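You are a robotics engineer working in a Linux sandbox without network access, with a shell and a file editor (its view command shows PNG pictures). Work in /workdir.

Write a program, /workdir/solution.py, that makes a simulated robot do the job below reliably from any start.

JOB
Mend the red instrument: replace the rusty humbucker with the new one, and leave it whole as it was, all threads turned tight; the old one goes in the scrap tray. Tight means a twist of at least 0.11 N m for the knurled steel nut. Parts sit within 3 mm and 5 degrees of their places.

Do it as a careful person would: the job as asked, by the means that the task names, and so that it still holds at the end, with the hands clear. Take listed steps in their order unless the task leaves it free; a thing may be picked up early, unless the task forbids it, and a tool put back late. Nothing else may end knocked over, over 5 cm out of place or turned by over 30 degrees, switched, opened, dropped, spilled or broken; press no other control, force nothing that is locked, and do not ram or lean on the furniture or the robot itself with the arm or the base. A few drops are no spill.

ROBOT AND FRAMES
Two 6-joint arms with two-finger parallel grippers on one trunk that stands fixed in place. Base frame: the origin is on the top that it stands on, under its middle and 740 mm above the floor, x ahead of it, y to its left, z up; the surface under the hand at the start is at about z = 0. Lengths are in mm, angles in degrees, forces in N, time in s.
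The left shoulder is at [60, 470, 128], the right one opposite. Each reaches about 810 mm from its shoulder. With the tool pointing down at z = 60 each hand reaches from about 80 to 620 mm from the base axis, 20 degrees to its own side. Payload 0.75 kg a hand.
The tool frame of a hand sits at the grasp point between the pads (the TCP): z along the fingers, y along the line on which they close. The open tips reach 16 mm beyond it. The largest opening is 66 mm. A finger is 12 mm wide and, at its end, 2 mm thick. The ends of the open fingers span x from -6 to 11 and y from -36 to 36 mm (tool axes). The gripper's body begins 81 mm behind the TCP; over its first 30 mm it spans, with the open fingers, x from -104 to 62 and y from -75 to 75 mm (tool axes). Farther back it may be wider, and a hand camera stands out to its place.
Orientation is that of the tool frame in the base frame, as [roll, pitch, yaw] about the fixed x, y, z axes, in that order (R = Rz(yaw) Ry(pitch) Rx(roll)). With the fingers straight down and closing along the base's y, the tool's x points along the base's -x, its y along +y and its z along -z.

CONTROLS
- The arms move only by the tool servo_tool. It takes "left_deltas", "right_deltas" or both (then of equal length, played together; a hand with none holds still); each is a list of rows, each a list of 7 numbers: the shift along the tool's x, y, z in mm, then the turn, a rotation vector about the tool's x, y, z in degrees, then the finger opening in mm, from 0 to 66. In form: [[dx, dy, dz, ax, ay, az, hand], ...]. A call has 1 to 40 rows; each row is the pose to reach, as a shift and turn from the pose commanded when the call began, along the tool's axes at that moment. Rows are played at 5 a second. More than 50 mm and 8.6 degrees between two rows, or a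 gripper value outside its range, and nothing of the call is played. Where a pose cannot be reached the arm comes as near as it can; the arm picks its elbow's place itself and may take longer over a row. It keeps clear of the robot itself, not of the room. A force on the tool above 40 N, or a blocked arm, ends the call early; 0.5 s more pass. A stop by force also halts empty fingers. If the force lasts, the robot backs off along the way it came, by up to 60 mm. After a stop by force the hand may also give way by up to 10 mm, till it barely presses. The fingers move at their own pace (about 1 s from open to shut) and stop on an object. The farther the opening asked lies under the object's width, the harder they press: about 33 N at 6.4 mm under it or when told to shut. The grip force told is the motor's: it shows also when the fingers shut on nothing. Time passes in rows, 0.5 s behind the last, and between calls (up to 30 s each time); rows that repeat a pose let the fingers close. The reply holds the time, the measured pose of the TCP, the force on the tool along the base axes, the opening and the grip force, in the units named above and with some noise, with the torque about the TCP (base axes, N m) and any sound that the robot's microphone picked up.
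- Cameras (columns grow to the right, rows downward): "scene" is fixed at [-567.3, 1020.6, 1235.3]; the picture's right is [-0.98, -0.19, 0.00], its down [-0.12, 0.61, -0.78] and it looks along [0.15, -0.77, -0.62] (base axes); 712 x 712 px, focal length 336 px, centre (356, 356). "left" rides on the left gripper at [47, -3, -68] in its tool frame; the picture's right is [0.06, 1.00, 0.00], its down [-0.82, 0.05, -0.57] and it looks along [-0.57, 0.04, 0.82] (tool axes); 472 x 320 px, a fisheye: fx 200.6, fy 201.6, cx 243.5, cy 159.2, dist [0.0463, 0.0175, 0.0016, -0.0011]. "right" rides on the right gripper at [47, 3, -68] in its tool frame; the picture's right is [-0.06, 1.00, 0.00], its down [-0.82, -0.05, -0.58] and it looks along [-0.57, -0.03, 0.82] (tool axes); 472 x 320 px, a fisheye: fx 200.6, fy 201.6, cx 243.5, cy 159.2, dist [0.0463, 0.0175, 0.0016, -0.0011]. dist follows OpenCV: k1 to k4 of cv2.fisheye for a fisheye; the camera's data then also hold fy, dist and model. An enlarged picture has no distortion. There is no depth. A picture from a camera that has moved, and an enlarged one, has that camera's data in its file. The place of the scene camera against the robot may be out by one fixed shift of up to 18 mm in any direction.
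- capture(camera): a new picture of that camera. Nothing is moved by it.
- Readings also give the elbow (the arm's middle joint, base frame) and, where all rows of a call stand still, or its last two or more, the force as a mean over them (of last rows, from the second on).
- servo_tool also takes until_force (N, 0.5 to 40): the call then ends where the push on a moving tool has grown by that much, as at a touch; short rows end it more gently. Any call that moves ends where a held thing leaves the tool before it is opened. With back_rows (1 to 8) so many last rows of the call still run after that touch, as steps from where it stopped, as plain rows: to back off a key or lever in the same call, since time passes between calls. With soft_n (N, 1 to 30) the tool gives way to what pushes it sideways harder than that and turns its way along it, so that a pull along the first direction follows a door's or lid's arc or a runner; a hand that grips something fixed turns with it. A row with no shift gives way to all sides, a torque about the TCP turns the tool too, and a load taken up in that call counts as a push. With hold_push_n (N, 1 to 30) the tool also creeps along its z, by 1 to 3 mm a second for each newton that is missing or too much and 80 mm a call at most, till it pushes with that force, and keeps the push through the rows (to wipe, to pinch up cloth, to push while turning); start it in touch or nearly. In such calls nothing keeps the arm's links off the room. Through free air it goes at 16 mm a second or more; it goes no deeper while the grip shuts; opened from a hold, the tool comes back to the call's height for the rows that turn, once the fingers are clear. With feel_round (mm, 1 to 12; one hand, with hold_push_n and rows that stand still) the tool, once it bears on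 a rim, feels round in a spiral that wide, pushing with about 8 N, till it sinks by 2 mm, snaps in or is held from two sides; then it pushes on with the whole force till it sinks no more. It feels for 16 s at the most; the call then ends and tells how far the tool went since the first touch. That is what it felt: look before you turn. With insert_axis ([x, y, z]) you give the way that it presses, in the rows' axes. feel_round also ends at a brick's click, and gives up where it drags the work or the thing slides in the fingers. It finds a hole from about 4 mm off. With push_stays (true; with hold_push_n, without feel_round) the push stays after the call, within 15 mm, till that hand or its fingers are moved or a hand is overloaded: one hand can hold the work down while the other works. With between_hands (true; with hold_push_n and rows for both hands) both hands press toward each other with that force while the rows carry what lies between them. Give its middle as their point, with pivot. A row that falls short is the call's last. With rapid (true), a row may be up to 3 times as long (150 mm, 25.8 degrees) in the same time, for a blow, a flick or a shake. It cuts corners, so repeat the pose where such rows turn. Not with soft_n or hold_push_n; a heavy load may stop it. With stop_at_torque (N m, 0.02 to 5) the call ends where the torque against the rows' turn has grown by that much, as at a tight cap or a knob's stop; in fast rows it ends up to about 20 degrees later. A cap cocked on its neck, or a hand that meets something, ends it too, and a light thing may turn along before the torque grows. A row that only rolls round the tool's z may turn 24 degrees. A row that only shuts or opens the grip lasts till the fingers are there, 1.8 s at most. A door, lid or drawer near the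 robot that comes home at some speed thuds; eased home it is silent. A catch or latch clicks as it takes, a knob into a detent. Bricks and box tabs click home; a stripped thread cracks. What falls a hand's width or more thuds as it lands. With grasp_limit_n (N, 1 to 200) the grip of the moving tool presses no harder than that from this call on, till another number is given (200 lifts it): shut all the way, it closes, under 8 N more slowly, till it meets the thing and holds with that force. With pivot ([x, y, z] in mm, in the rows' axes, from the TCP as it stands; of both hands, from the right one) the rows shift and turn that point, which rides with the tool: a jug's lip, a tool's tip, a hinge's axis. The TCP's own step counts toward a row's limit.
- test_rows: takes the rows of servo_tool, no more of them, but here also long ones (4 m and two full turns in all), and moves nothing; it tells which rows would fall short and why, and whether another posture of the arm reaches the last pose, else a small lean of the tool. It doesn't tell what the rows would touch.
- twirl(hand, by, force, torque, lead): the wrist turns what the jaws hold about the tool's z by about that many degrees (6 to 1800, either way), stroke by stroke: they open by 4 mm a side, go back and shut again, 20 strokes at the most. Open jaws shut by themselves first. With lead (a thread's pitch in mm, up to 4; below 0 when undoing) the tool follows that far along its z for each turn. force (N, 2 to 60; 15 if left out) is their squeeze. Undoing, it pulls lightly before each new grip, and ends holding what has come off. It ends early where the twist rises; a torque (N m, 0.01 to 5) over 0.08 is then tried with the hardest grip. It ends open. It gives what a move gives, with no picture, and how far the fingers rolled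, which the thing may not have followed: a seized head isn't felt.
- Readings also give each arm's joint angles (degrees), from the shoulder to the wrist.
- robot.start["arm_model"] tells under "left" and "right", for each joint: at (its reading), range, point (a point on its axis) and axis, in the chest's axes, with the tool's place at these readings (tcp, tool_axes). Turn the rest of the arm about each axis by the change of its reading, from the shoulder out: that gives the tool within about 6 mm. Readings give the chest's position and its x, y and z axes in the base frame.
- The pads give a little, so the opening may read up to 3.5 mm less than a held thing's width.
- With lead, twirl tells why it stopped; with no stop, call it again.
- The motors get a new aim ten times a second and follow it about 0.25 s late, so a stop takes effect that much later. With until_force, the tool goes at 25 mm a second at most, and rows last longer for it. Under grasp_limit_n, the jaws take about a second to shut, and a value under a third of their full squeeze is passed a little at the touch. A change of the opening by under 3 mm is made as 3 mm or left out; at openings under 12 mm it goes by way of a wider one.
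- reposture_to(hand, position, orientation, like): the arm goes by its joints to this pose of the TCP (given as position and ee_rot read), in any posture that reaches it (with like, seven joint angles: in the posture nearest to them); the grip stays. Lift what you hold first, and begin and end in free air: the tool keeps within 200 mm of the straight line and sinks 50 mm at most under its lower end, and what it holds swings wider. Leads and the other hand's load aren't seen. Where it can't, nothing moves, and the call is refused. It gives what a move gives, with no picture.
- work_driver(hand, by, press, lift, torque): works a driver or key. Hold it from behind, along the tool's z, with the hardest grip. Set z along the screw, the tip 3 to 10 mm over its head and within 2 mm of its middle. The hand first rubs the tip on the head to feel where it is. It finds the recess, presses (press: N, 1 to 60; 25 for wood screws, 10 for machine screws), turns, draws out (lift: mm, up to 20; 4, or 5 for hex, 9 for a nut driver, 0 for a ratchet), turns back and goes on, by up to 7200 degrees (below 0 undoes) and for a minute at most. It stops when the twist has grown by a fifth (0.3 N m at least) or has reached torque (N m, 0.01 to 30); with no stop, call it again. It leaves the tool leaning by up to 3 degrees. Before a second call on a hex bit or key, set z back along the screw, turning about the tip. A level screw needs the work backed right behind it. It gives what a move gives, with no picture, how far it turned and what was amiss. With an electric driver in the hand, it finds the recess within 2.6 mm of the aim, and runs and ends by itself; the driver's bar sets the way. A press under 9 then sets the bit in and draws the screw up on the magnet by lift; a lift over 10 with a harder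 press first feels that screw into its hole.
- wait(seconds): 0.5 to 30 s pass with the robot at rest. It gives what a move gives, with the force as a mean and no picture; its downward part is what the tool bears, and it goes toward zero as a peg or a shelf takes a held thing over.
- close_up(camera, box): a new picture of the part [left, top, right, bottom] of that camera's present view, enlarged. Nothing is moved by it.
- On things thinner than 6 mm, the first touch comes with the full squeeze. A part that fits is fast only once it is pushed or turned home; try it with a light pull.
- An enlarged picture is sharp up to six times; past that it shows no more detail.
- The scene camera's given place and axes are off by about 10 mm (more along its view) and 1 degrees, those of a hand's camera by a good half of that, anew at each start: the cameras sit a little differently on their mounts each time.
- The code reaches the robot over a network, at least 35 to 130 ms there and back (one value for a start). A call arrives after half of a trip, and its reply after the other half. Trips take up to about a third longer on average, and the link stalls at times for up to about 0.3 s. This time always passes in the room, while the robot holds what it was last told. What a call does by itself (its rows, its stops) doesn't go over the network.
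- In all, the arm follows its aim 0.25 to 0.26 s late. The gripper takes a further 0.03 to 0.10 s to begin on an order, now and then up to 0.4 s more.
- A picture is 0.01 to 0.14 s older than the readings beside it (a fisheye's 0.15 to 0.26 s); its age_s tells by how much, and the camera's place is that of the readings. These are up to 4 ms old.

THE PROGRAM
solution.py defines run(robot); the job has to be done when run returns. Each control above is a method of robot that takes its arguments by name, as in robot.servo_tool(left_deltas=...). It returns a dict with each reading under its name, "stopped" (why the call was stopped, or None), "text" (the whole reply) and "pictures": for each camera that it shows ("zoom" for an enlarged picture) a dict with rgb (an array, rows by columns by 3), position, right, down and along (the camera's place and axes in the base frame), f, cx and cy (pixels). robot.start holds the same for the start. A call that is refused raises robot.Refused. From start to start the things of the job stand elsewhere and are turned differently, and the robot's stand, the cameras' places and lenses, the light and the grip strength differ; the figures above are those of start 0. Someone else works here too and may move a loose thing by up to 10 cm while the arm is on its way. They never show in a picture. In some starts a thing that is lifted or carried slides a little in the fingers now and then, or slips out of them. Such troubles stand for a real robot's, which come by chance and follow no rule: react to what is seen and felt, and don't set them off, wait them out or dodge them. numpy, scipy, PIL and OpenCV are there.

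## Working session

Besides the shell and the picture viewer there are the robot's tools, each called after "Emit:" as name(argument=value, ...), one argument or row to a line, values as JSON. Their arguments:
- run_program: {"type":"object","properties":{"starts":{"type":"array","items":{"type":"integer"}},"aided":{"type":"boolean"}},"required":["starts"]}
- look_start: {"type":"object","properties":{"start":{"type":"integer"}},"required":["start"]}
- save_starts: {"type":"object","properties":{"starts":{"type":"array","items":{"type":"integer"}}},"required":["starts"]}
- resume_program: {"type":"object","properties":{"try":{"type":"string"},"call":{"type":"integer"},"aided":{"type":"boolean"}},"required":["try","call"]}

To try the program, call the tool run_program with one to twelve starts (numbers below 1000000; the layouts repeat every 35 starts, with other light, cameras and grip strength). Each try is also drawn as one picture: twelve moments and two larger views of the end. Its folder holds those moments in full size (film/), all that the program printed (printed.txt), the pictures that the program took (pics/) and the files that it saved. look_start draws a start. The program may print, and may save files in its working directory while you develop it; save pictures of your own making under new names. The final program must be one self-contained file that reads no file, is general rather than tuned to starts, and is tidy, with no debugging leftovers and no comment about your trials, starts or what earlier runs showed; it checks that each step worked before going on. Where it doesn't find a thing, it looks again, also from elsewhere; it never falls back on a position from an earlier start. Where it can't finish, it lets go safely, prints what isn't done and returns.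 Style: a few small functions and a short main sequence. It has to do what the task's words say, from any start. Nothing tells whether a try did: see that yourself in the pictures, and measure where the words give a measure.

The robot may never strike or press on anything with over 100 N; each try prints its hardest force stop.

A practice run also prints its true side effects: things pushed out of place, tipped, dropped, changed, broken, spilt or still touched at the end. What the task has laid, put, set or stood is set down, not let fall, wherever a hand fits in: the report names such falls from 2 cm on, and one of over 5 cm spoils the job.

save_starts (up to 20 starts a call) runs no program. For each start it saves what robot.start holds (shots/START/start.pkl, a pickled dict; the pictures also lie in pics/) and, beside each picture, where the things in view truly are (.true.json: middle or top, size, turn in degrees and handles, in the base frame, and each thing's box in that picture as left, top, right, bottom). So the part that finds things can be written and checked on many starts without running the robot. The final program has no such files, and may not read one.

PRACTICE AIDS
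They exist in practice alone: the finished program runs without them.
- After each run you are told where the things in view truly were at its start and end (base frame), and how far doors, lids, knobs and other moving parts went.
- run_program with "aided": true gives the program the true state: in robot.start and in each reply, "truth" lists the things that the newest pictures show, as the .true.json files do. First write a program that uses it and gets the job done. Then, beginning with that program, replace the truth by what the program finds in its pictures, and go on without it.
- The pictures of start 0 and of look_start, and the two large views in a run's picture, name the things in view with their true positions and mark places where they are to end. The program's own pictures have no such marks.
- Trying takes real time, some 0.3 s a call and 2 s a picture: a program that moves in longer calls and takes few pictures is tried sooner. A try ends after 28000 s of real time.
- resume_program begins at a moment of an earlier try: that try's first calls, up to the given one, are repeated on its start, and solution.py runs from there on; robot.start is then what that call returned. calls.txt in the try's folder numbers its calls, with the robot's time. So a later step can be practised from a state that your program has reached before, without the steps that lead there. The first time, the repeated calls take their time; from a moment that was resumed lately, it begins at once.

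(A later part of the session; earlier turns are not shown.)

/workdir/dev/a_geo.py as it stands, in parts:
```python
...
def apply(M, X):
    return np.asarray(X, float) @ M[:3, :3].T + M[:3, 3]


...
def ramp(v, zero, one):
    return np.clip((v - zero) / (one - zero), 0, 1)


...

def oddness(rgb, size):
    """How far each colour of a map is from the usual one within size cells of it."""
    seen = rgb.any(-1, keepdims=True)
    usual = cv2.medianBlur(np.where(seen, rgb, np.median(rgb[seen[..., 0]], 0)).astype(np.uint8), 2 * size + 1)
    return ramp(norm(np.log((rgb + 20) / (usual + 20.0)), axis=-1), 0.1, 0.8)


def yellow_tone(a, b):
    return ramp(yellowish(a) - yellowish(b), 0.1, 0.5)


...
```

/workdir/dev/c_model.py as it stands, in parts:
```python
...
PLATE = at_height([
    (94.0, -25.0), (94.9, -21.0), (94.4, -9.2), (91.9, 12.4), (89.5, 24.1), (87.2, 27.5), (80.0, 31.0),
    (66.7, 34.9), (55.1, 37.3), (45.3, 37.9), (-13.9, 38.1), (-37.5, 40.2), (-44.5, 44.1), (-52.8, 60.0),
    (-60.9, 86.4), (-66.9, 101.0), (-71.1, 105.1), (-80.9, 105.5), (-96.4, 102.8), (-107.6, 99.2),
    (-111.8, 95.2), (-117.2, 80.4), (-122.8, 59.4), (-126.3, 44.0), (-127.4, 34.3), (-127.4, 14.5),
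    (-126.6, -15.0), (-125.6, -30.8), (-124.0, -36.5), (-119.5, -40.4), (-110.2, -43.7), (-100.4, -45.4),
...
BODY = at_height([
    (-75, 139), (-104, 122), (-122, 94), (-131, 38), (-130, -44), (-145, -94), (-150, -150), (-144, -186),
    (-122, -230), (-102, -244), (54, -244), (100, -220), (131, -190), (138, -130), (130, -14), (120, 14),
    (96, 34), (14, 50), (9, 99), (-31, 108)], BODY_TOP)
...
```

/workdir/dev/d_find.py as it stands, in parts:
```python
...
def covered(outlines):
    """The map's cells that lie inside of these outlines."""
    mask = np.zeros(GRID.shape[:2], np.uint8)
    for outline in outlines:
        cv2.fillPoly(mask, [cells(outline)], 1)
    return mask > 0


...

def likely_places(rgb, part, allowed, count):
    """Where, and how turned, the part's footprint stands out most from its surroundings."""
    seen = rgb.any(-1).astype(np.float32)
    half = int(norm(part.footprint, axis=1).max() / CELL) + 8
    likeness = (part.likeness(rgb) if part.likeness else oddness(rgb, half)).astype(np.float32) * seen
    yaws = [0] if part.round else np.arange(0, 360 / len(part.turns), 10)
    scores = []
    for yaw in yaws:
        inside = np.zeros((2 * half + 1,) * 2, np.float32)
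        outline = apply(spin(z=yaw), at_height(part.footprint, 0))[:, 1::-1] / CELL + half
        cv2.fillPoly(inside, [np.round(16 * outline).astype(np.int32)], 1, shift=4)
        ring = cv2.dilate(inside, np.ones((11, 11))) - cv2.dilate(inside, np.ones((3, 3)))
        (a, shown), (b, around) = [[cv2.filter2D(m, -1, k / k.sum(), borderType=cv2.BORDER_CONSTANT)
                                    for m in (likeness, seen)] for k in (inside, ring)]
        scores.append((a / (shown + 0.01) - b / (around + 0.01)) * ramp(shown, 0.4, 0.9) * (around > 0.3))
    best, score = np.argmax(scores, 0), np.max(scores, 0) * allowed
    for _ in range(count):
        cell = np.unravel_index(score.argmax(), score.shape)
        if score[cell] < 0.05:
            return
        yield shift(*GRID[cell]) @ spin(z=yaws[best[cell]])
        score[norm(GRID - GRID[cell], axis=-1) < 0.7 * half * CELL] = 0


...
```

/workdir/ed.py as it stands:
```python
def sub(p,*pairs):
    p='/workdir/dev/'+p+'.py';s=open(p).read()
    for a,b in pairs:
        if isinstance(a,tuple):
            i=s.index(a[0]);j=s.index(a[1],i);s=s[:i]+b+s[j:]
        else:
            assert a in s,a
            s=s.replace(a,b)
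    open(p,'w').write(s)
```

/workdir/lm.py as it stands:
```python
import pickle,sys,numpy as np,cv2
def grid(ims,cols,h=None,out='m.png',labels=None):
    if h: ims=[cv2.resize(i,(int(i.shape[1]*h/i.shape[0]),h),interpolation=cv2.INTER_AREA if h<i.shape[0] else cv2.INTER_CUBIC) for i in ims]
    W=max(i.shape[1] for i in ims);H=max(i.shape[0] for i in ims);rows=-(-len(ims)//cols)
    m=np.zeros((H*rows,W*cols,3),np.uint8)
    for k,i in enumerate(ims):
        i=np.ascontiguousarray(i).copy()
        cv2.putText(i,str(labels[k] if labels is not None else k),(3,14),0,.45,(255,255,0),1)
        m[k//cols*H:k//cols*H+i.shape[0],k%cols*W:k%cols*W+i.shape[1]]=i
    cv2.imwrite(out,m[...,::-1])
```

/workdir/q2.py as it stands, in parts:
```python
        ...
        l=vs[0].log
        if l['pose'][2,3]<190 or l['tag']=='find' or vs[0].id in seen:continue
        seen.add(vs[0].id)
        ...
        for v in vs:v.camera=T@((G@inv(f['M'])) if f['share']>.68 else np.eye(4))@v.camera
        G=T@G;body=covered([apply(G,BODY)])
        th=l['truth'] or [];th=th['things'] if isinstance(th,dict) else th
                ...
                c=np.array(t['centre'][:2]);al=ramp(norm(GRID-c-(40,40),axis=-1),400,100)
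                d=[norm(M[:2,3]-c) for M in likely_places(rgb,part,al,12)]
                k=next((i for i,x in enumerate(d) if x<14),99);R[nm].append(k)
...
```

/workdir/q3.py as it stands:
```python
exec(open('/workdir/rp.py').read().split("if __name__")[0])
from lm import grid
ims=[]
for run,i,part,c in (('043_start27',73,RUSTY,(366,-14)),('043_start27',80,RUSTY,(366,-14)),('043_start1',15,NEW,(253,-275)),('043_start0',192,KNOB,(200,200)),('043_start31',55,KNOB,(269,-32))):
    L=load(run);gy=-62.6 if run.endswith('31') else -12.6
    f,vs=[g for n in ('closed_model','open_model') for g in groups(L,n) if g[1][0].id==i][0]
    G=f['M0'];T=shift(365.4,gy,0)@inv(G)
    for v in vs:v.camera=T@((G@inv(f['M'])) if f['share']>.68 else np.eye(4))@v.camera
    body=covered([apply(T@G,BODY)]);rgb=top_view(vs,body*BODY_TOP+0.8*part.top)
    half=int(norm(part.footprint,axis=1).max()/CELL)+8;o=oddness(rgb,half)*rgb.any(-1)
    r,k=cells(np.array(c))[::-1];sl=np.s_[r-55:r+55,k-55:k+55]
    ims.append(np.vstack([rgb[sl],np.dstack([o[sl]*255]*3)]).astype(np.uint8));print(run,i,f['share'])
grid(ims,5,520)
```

View /workdir/m.png

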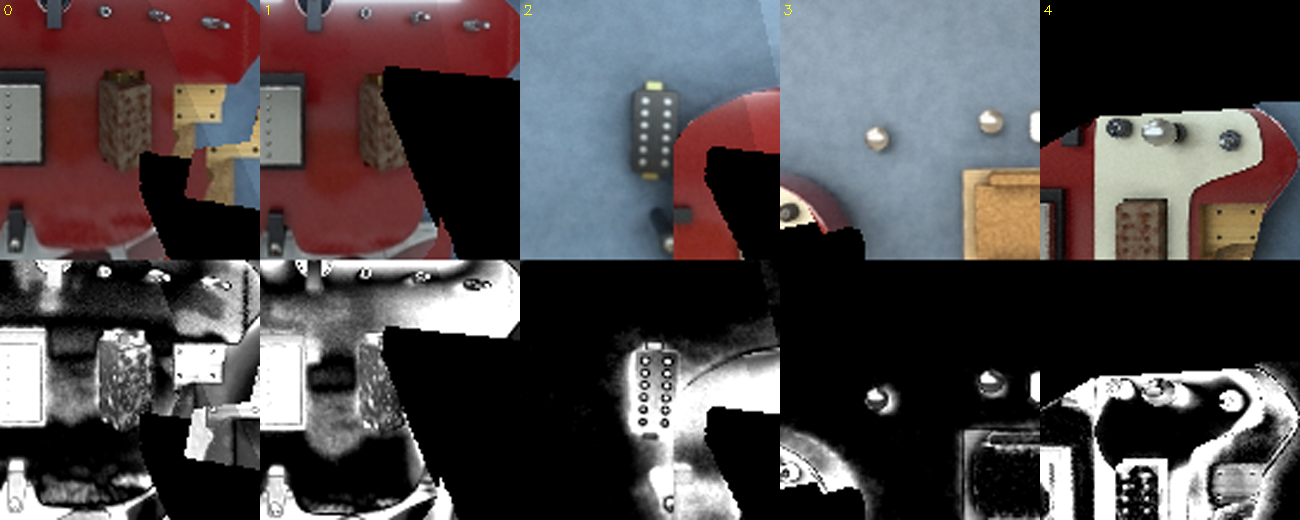

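```bash
cd /workdir && python3 - <<'E'
from ed import sub
sub('a_geo',(("def oddness","def yellow_tone"),""))
sub('d_find',('''    likeness = (part.likeness(rgb) if part.likeness else oddness(rgb, half)).astype(np.float32) * seen
''','''    likeness = likeness.astype(np.float32) * seen
'''),
("def likely_places(rgb, part, allowed, count):",'''def foreign(rgb, surfaces):
    """How far each colour of a map is from the usual colour of every one of these surfaces."""
    shade, away = np.log(rgb + 15), np.ones(rgb.shape[:2])
    for surface in surfaces:
        if (surface & rgb.any(-1)).sum() > 200:
            change = shade - np.median(shade[surface & rgb.any(-1)], axis=0)
            light = change.mean(-1)
            away = np.minimum(away, ramp(np.hypot(norm(change - light[..., None], axis=-1), light / 4), 0.06, 0.25))
    return away


def likely_places(rgb, likeness, part, allowed, count):'''))
s=open('q2.py').read()
s=s.replace("likely_places(rgb,part,al,12)","likely_places(rgb,foreign(rgb,(~body,body&~plate,plate&(name=='closed_model'))),part,al,12)").replace("body=covered([apply(G,BODY)])","body=covered([apply(G,BODY)]);plate=covered([apply(G,PLATE)])").replace("or vs[0].id in seen","or vs[0].id in seen or f['share']<.68")
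open('q2.py','w').write(s)
s=open('q3.py').read()
s=s.replace("o=oddness(rgb,half)","plate=covered([apply(T@G,PLATE)]);o=foreign(rgb,(~body,body&~plate,plate&(f['name']=='closed_model')))").replace("('043_start0',192","('043_start0',185")
open('q3.py','w').write(s)
E
python3 q2.py 043_start{0,1,3,8,27,31}; rm -f m.png; sed -i 's/grid(ims,5,520)/grid(ims,5,400)/' q3.py; python3 q3.py
```

```text
043_start0 10 new humbucker [169.0, -265.0, 14.0] 0 99 101
043_start0 13 new humbucker [169.0, -265.0, 14.0] 0 99 103
043_start0 34 new humbucker [169.0, -265.0, 14.0] 0 10 7
043_start0 48 dome knob [248.0, 178.0, 9.0] 0 99 58
043_start0 58 dome knob [248.0, 178.0, 9.0] 0 99 58
043_start0 58 dome knob [209.0, 151.0, 9.0] 0 99 68
043_start0 66 dome knob [248.0, 178.0, 9.0] 0 99 56
043_start0 66 dome knob [209.0, 151.0, 9.0] 0 99 68
043_start0 66 knurled steel nut [211.0, 207.0, 4.0] 0 9 1
043_start0 74 dome knob [248.0, 178.0, 9.0] 0 99 49
043_start0 74 dome knob [209.0, 151.0, 9.0] 0 99 68
043_start0 74 knurled steel nut [211.0, 207.0, 4.0] 0 99 45
043_start0 185 dome knob [196.0, 252.0, 9.0] 0 99 52
043_start0 185 dome knob [209.0, 151.0, 9.0] 0 99 68
043_start0 192 dome knob [196.0, 252.0, 9.0] 0 99 50
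043_start0 192 dome knob [209.0, 151.0, 9.0] 0 99 68
043_start0 206 dome knob [196.0, 252.0, 9.0] 0 99 52
043_start0 206 dome knob [209.0, 151.0, 9.0] 0 99 74
043_start0 213 dome knob [196.0, 252.0, 9.0] 0 99 49
043_start0 213 dome knob [209.0, 151.0, 9.0] 0 99 62
043_start1 15 new humbucker [253.0, -275.0, 14.0] 0 99 24
043_start1 31 dome knob [246.0, 179.0, 9.0] 0 99 61
043_start1 41 dome knob [246.0, 179.0, 9.0] 0 99 59
043_start1 41 dome knob [207.0, 151.0, 9.0] 0 99 69
043_start1 49 dome knob [246.0, 179.0, 9.0] 0 99 59
043_start1 49 dome knob [207.0, 151.0, 9.0] 0 99 69
043_start1 49 knurled steel nut [204.0, 207.0, 4.0] 0 99 52
043_start1 57 dome knob [246.0, 179.0, 9.0] 0 99 45
043_start1 57 dome knob [207.0, 151.0, 9.0] 0 99 69
043_start1 57 knurled steel nut [204.0, 207.0, 4.0] 0 99 52
043_start3 10 new humbucker [237.0, -276.0, 14.0] 0 99 28
043_start3 16 new humbucker [237.0, -276.0, 14.0] 0 9 8
043_start3 19 new humbucker [237.0, -276.0, 14.0] 0 99 29
043_start3 35 dome knob [248.0, 177.0, 9.0] 0 99 59
043_start3 45 dome knob [248.0, 177.0, 9.0] 0 99 59
043_start3 45 dome knob [201.0, 172.0, 9.0] 0 99 79
043_start3 53 dome knob [248.0, 177.0, 9.0] 0 99 61
043_start3 53 dome knob [201.0, 172.0, 9.0] 0 99 45
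043_start3 61 dome knob [248.0, 177.0, 9.0] 0 99 48
043_start3 61 dome knob [201.0, 172.0, 9.0] 0 99 78
043_start3 137 dome knob [248.0, 177.0, 9.0] 0 99 52
043_start3 137 dome knob [201.0, 172.0, 9.0] 0 99 44
043_start3 144 dome knob [248.0, 177.0, 9.0] 0 99 51
043_start3 144 dome knob [201.0, 172.0, 9.0] 0 99 79
043_start3 151 knurled steel nut [301.0, 164.0, 4.0] 0 99 40
043_start3 158 dome knob [248.0, 177.0, 9.0] 0 99 52
043_start3 158 dome knob [201.0, 172.0, 9.0] 0 99 44
043_start3 165 dome knob [248.0, 177.0, 9.0] 0 99 49
043_start3 165 dome knob [201.0, 172.0, 9.0] 0 99 83
043_start3 165 knurled steel nut [202.0, 223.0, 4.0] 0 99 56
043_start3 172 knurled steel nut [301.0, 164.0, 4.0] 0 99 55
043_start3 176 dome knob [248.0, 177.0, 9.0] 0 99 46
043_start3 176 dome knob [201.0, 172.0, 9.0] 0 99 78
043_start3 176 knurled steel nut [202.0, 223.0, 4.0] 0 99 56
043_start3 181 dome knob [248.0, 177.0, 9.0] 0 99 59
043_start3 181 dome knob [201.0, 172.0, 9.0] 0 99 44
043_start3 181 knurled steel nut [301.0, 164.0, 4.0] 0 10 4
043_start3 188 dome knob [248.0, 177.0, 9.0] 0 99 47
043_start3 188 dome knob [201.0, 172.0, 9.0] 0 99 39
043_start3 188 knurled steel nut [301.0, 164.0, 4.0] 0 99 60
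043_start3 195 knurled steel nut [301.0, 164.0, 4.0] 0 99 60
043_start3 202 dome knob [248.0, 177.0, 9.0] 0 99 53
043_start3 202 dome knob [201.0, 172.0, 9.0] 0 99 44
043_start3 209 dome knob [248.0, 177.0, 9.0] 0 99 53
043_start3 209 dome knob [201.0, 172.0, 9.0] 0 99 44
043_start3 84 rusty humbucker [364.0, -362.0, 18.0] 0 99 42
043_start27 26 dome knob [245.0, 178.0, 9.0] 0 99 60
043_start27 36 dome knob [245.0, 178.0, 9.0] 0 99 48
043_start27 36 dome knob [230.0, 130.0, 9.0] 0 99 74
043_start27 44 dome knob [245.0, 178.0, 9.0] 0 99 48
043_start27 44 dome knob [230.0, 130.0, 9.0] 0 99 91
043_start27 44 knurled steel nut [198.0, 189.0, 4.0] 0 99 84
043_start27 52 dome knob [245.0, 178.0, 9.0] 0 99 44
043_start27 52 dome knob [230.0, 130.0, 9.0] 0 10 2
043_start27 52 knurled steel nut [198.0, 189.0, 4.0] 0 99 70
043_start27 73 dome knob [230.0, 130.0, 9.0] 0 99 33
043_start27 73 knurled steel nut [295.0, 167.0, 4.0] 0 99 67
043_start27 80 dome knob [230.0, 130.0, 9.0] 0 99 38
043_start27 80 new humbucker [191.0, 10.0, 14.0] 0 11 8
043_start27 80 rusty humbucker [366.0, -14.0, 56.0] 27 99 37
043_start27 94 dome knob [230.0, 130.0, 9.0] 0 99 36
043_start27 94 knurled steel nut [295.0, 167.0, 4.0] 0 99 48
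043_start27 94 new humbucker [191.0, 10.0, 14.0] 0 99 50
043_start27 101 new humbucker [191.0, 10.0, 14.0] 0 99 54
043_start27 108 rusty humbucker [366.0, -14.0, 56.0] 27 99 30
043_start31 33 dome knob [244.0, 131.0, 9.0] 0 99 78
043_start31 41 dome knob [244.0, 131.0, 9.0] 0 99 69
043_start31 41 dome knob [269.0, -32.0, 79.0] 23 99 44
043_start31 48 dome knob [244.0, 131.0, 9.0] 0 99 67
043_start31 55 dome knob [269.0, -32.0, 79.0] 23 99 44
043_start31 62 dome knob [244.0, 131.0, 9.0] 0 99 77
043_start31 69 dome knob [244.0, 131.0, 9.0] 0 99 77
new humbucker (array([ 0,  1,  2,  3,  9, 10, 11, 99]), array([3, 7, 1, 2, 1, 1, 1, 7]))
new humbucker err (array([1, 3, 4, 6]), array([1, 2, 5, 5]))
dome knob (array([ 2,  3,  5, 10, 99]), array([ 1,  1,  1,  1, 63]))
knurled steel nut (array([ 0,  1,  2,  3,  4,  9, 10, 99]), array([10,  3,  2,  1,  5,  1,  1, 13]))
knurled steel nut err (array([ 1,  2,  3,  4, 10]), array([4, 3, 9, 4, 1]))
rusty humbucker (array([ 0,  2, 99]), array([1, 1, 3]))
rusty humbucker err (array([ 9, 10]), array([1, 1]))
dome knob err (array([2, 4]), array([2, 1]))
043_start27 73 0.8982597054886211
043_start27 80 0.8874773139745916
043_start1 15 0.9653179190751445
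043_start0 185 0.8102189781021898
043_start31 55 0.9588859416445623
```

View /workdir/m.png

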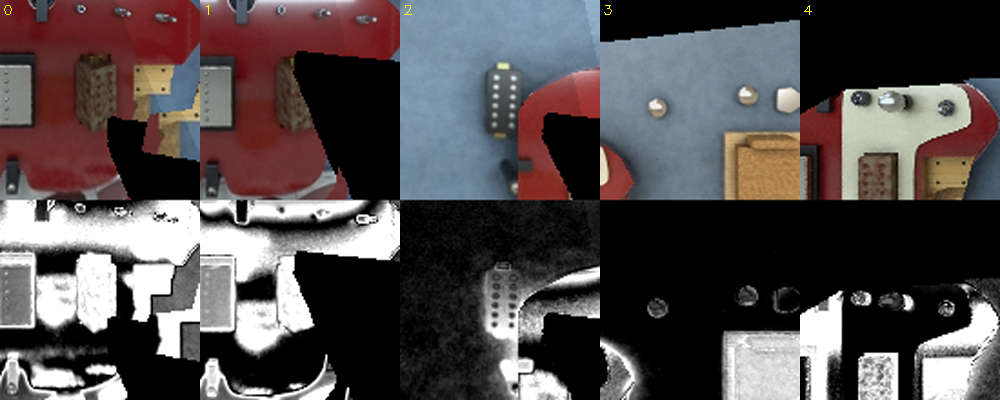

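```bash
cd /workdir && ls && wc -l dev/*.py
```

```text
__pycache__
b1.py
b2.py
b3.py
b4.py
b5.py
ba1.pkl
ba2.pkl
ba3.pkl
build.sh
dev
ed.py
f1.pkl
f1.py
f1init.pkl
fitlib.py
geo.py
j1.py
j2.py
j3.py
k1.py
k2.py
k3.py
k4.py
l2.py
lay.py
lm.py
m.png
m2.png
mock.py
mont.py
o.py
p1.pkl
p1.py
p2.pkl
p2.py
p2m.py
p3.pkl
p3.py
p4.pkl
p4.py
p5.py
p6.py
p7.py
p8.pkl
p8.py
pfit.py
pics
pl.py
pr.sh
q1.py
q2.py
q3.py
r1.pkl
r1.py
res.py
rp.py
runs
s1.py
sh.py
shots
sm.sh
solution.py
start0
t5.py
top.py
tr.py
u1.pkl
u1.py
   308 dev/a_geo.py
   332 dev/b_hand.py
   247 dev/b_hand_old.py
   131 dev/c_model.py
    26 dev/c_model_old.py
    99 dev/d_find.py
   428 dev/e_job.py
    40 dev/t1.py
    59 dev/t10.py
   115 dev/t11.py
    39 dev/t2.py
    77 dev/t3.py
   115 dev/t4.py
   153 dev/t5.py
    13 dev/t6.py
    34 dev/t7.py
    44 dev/t8.py
    42 dev/t9.py
    65 dev/x0.py
   110 dev/z_debug.py
  2477 total
```

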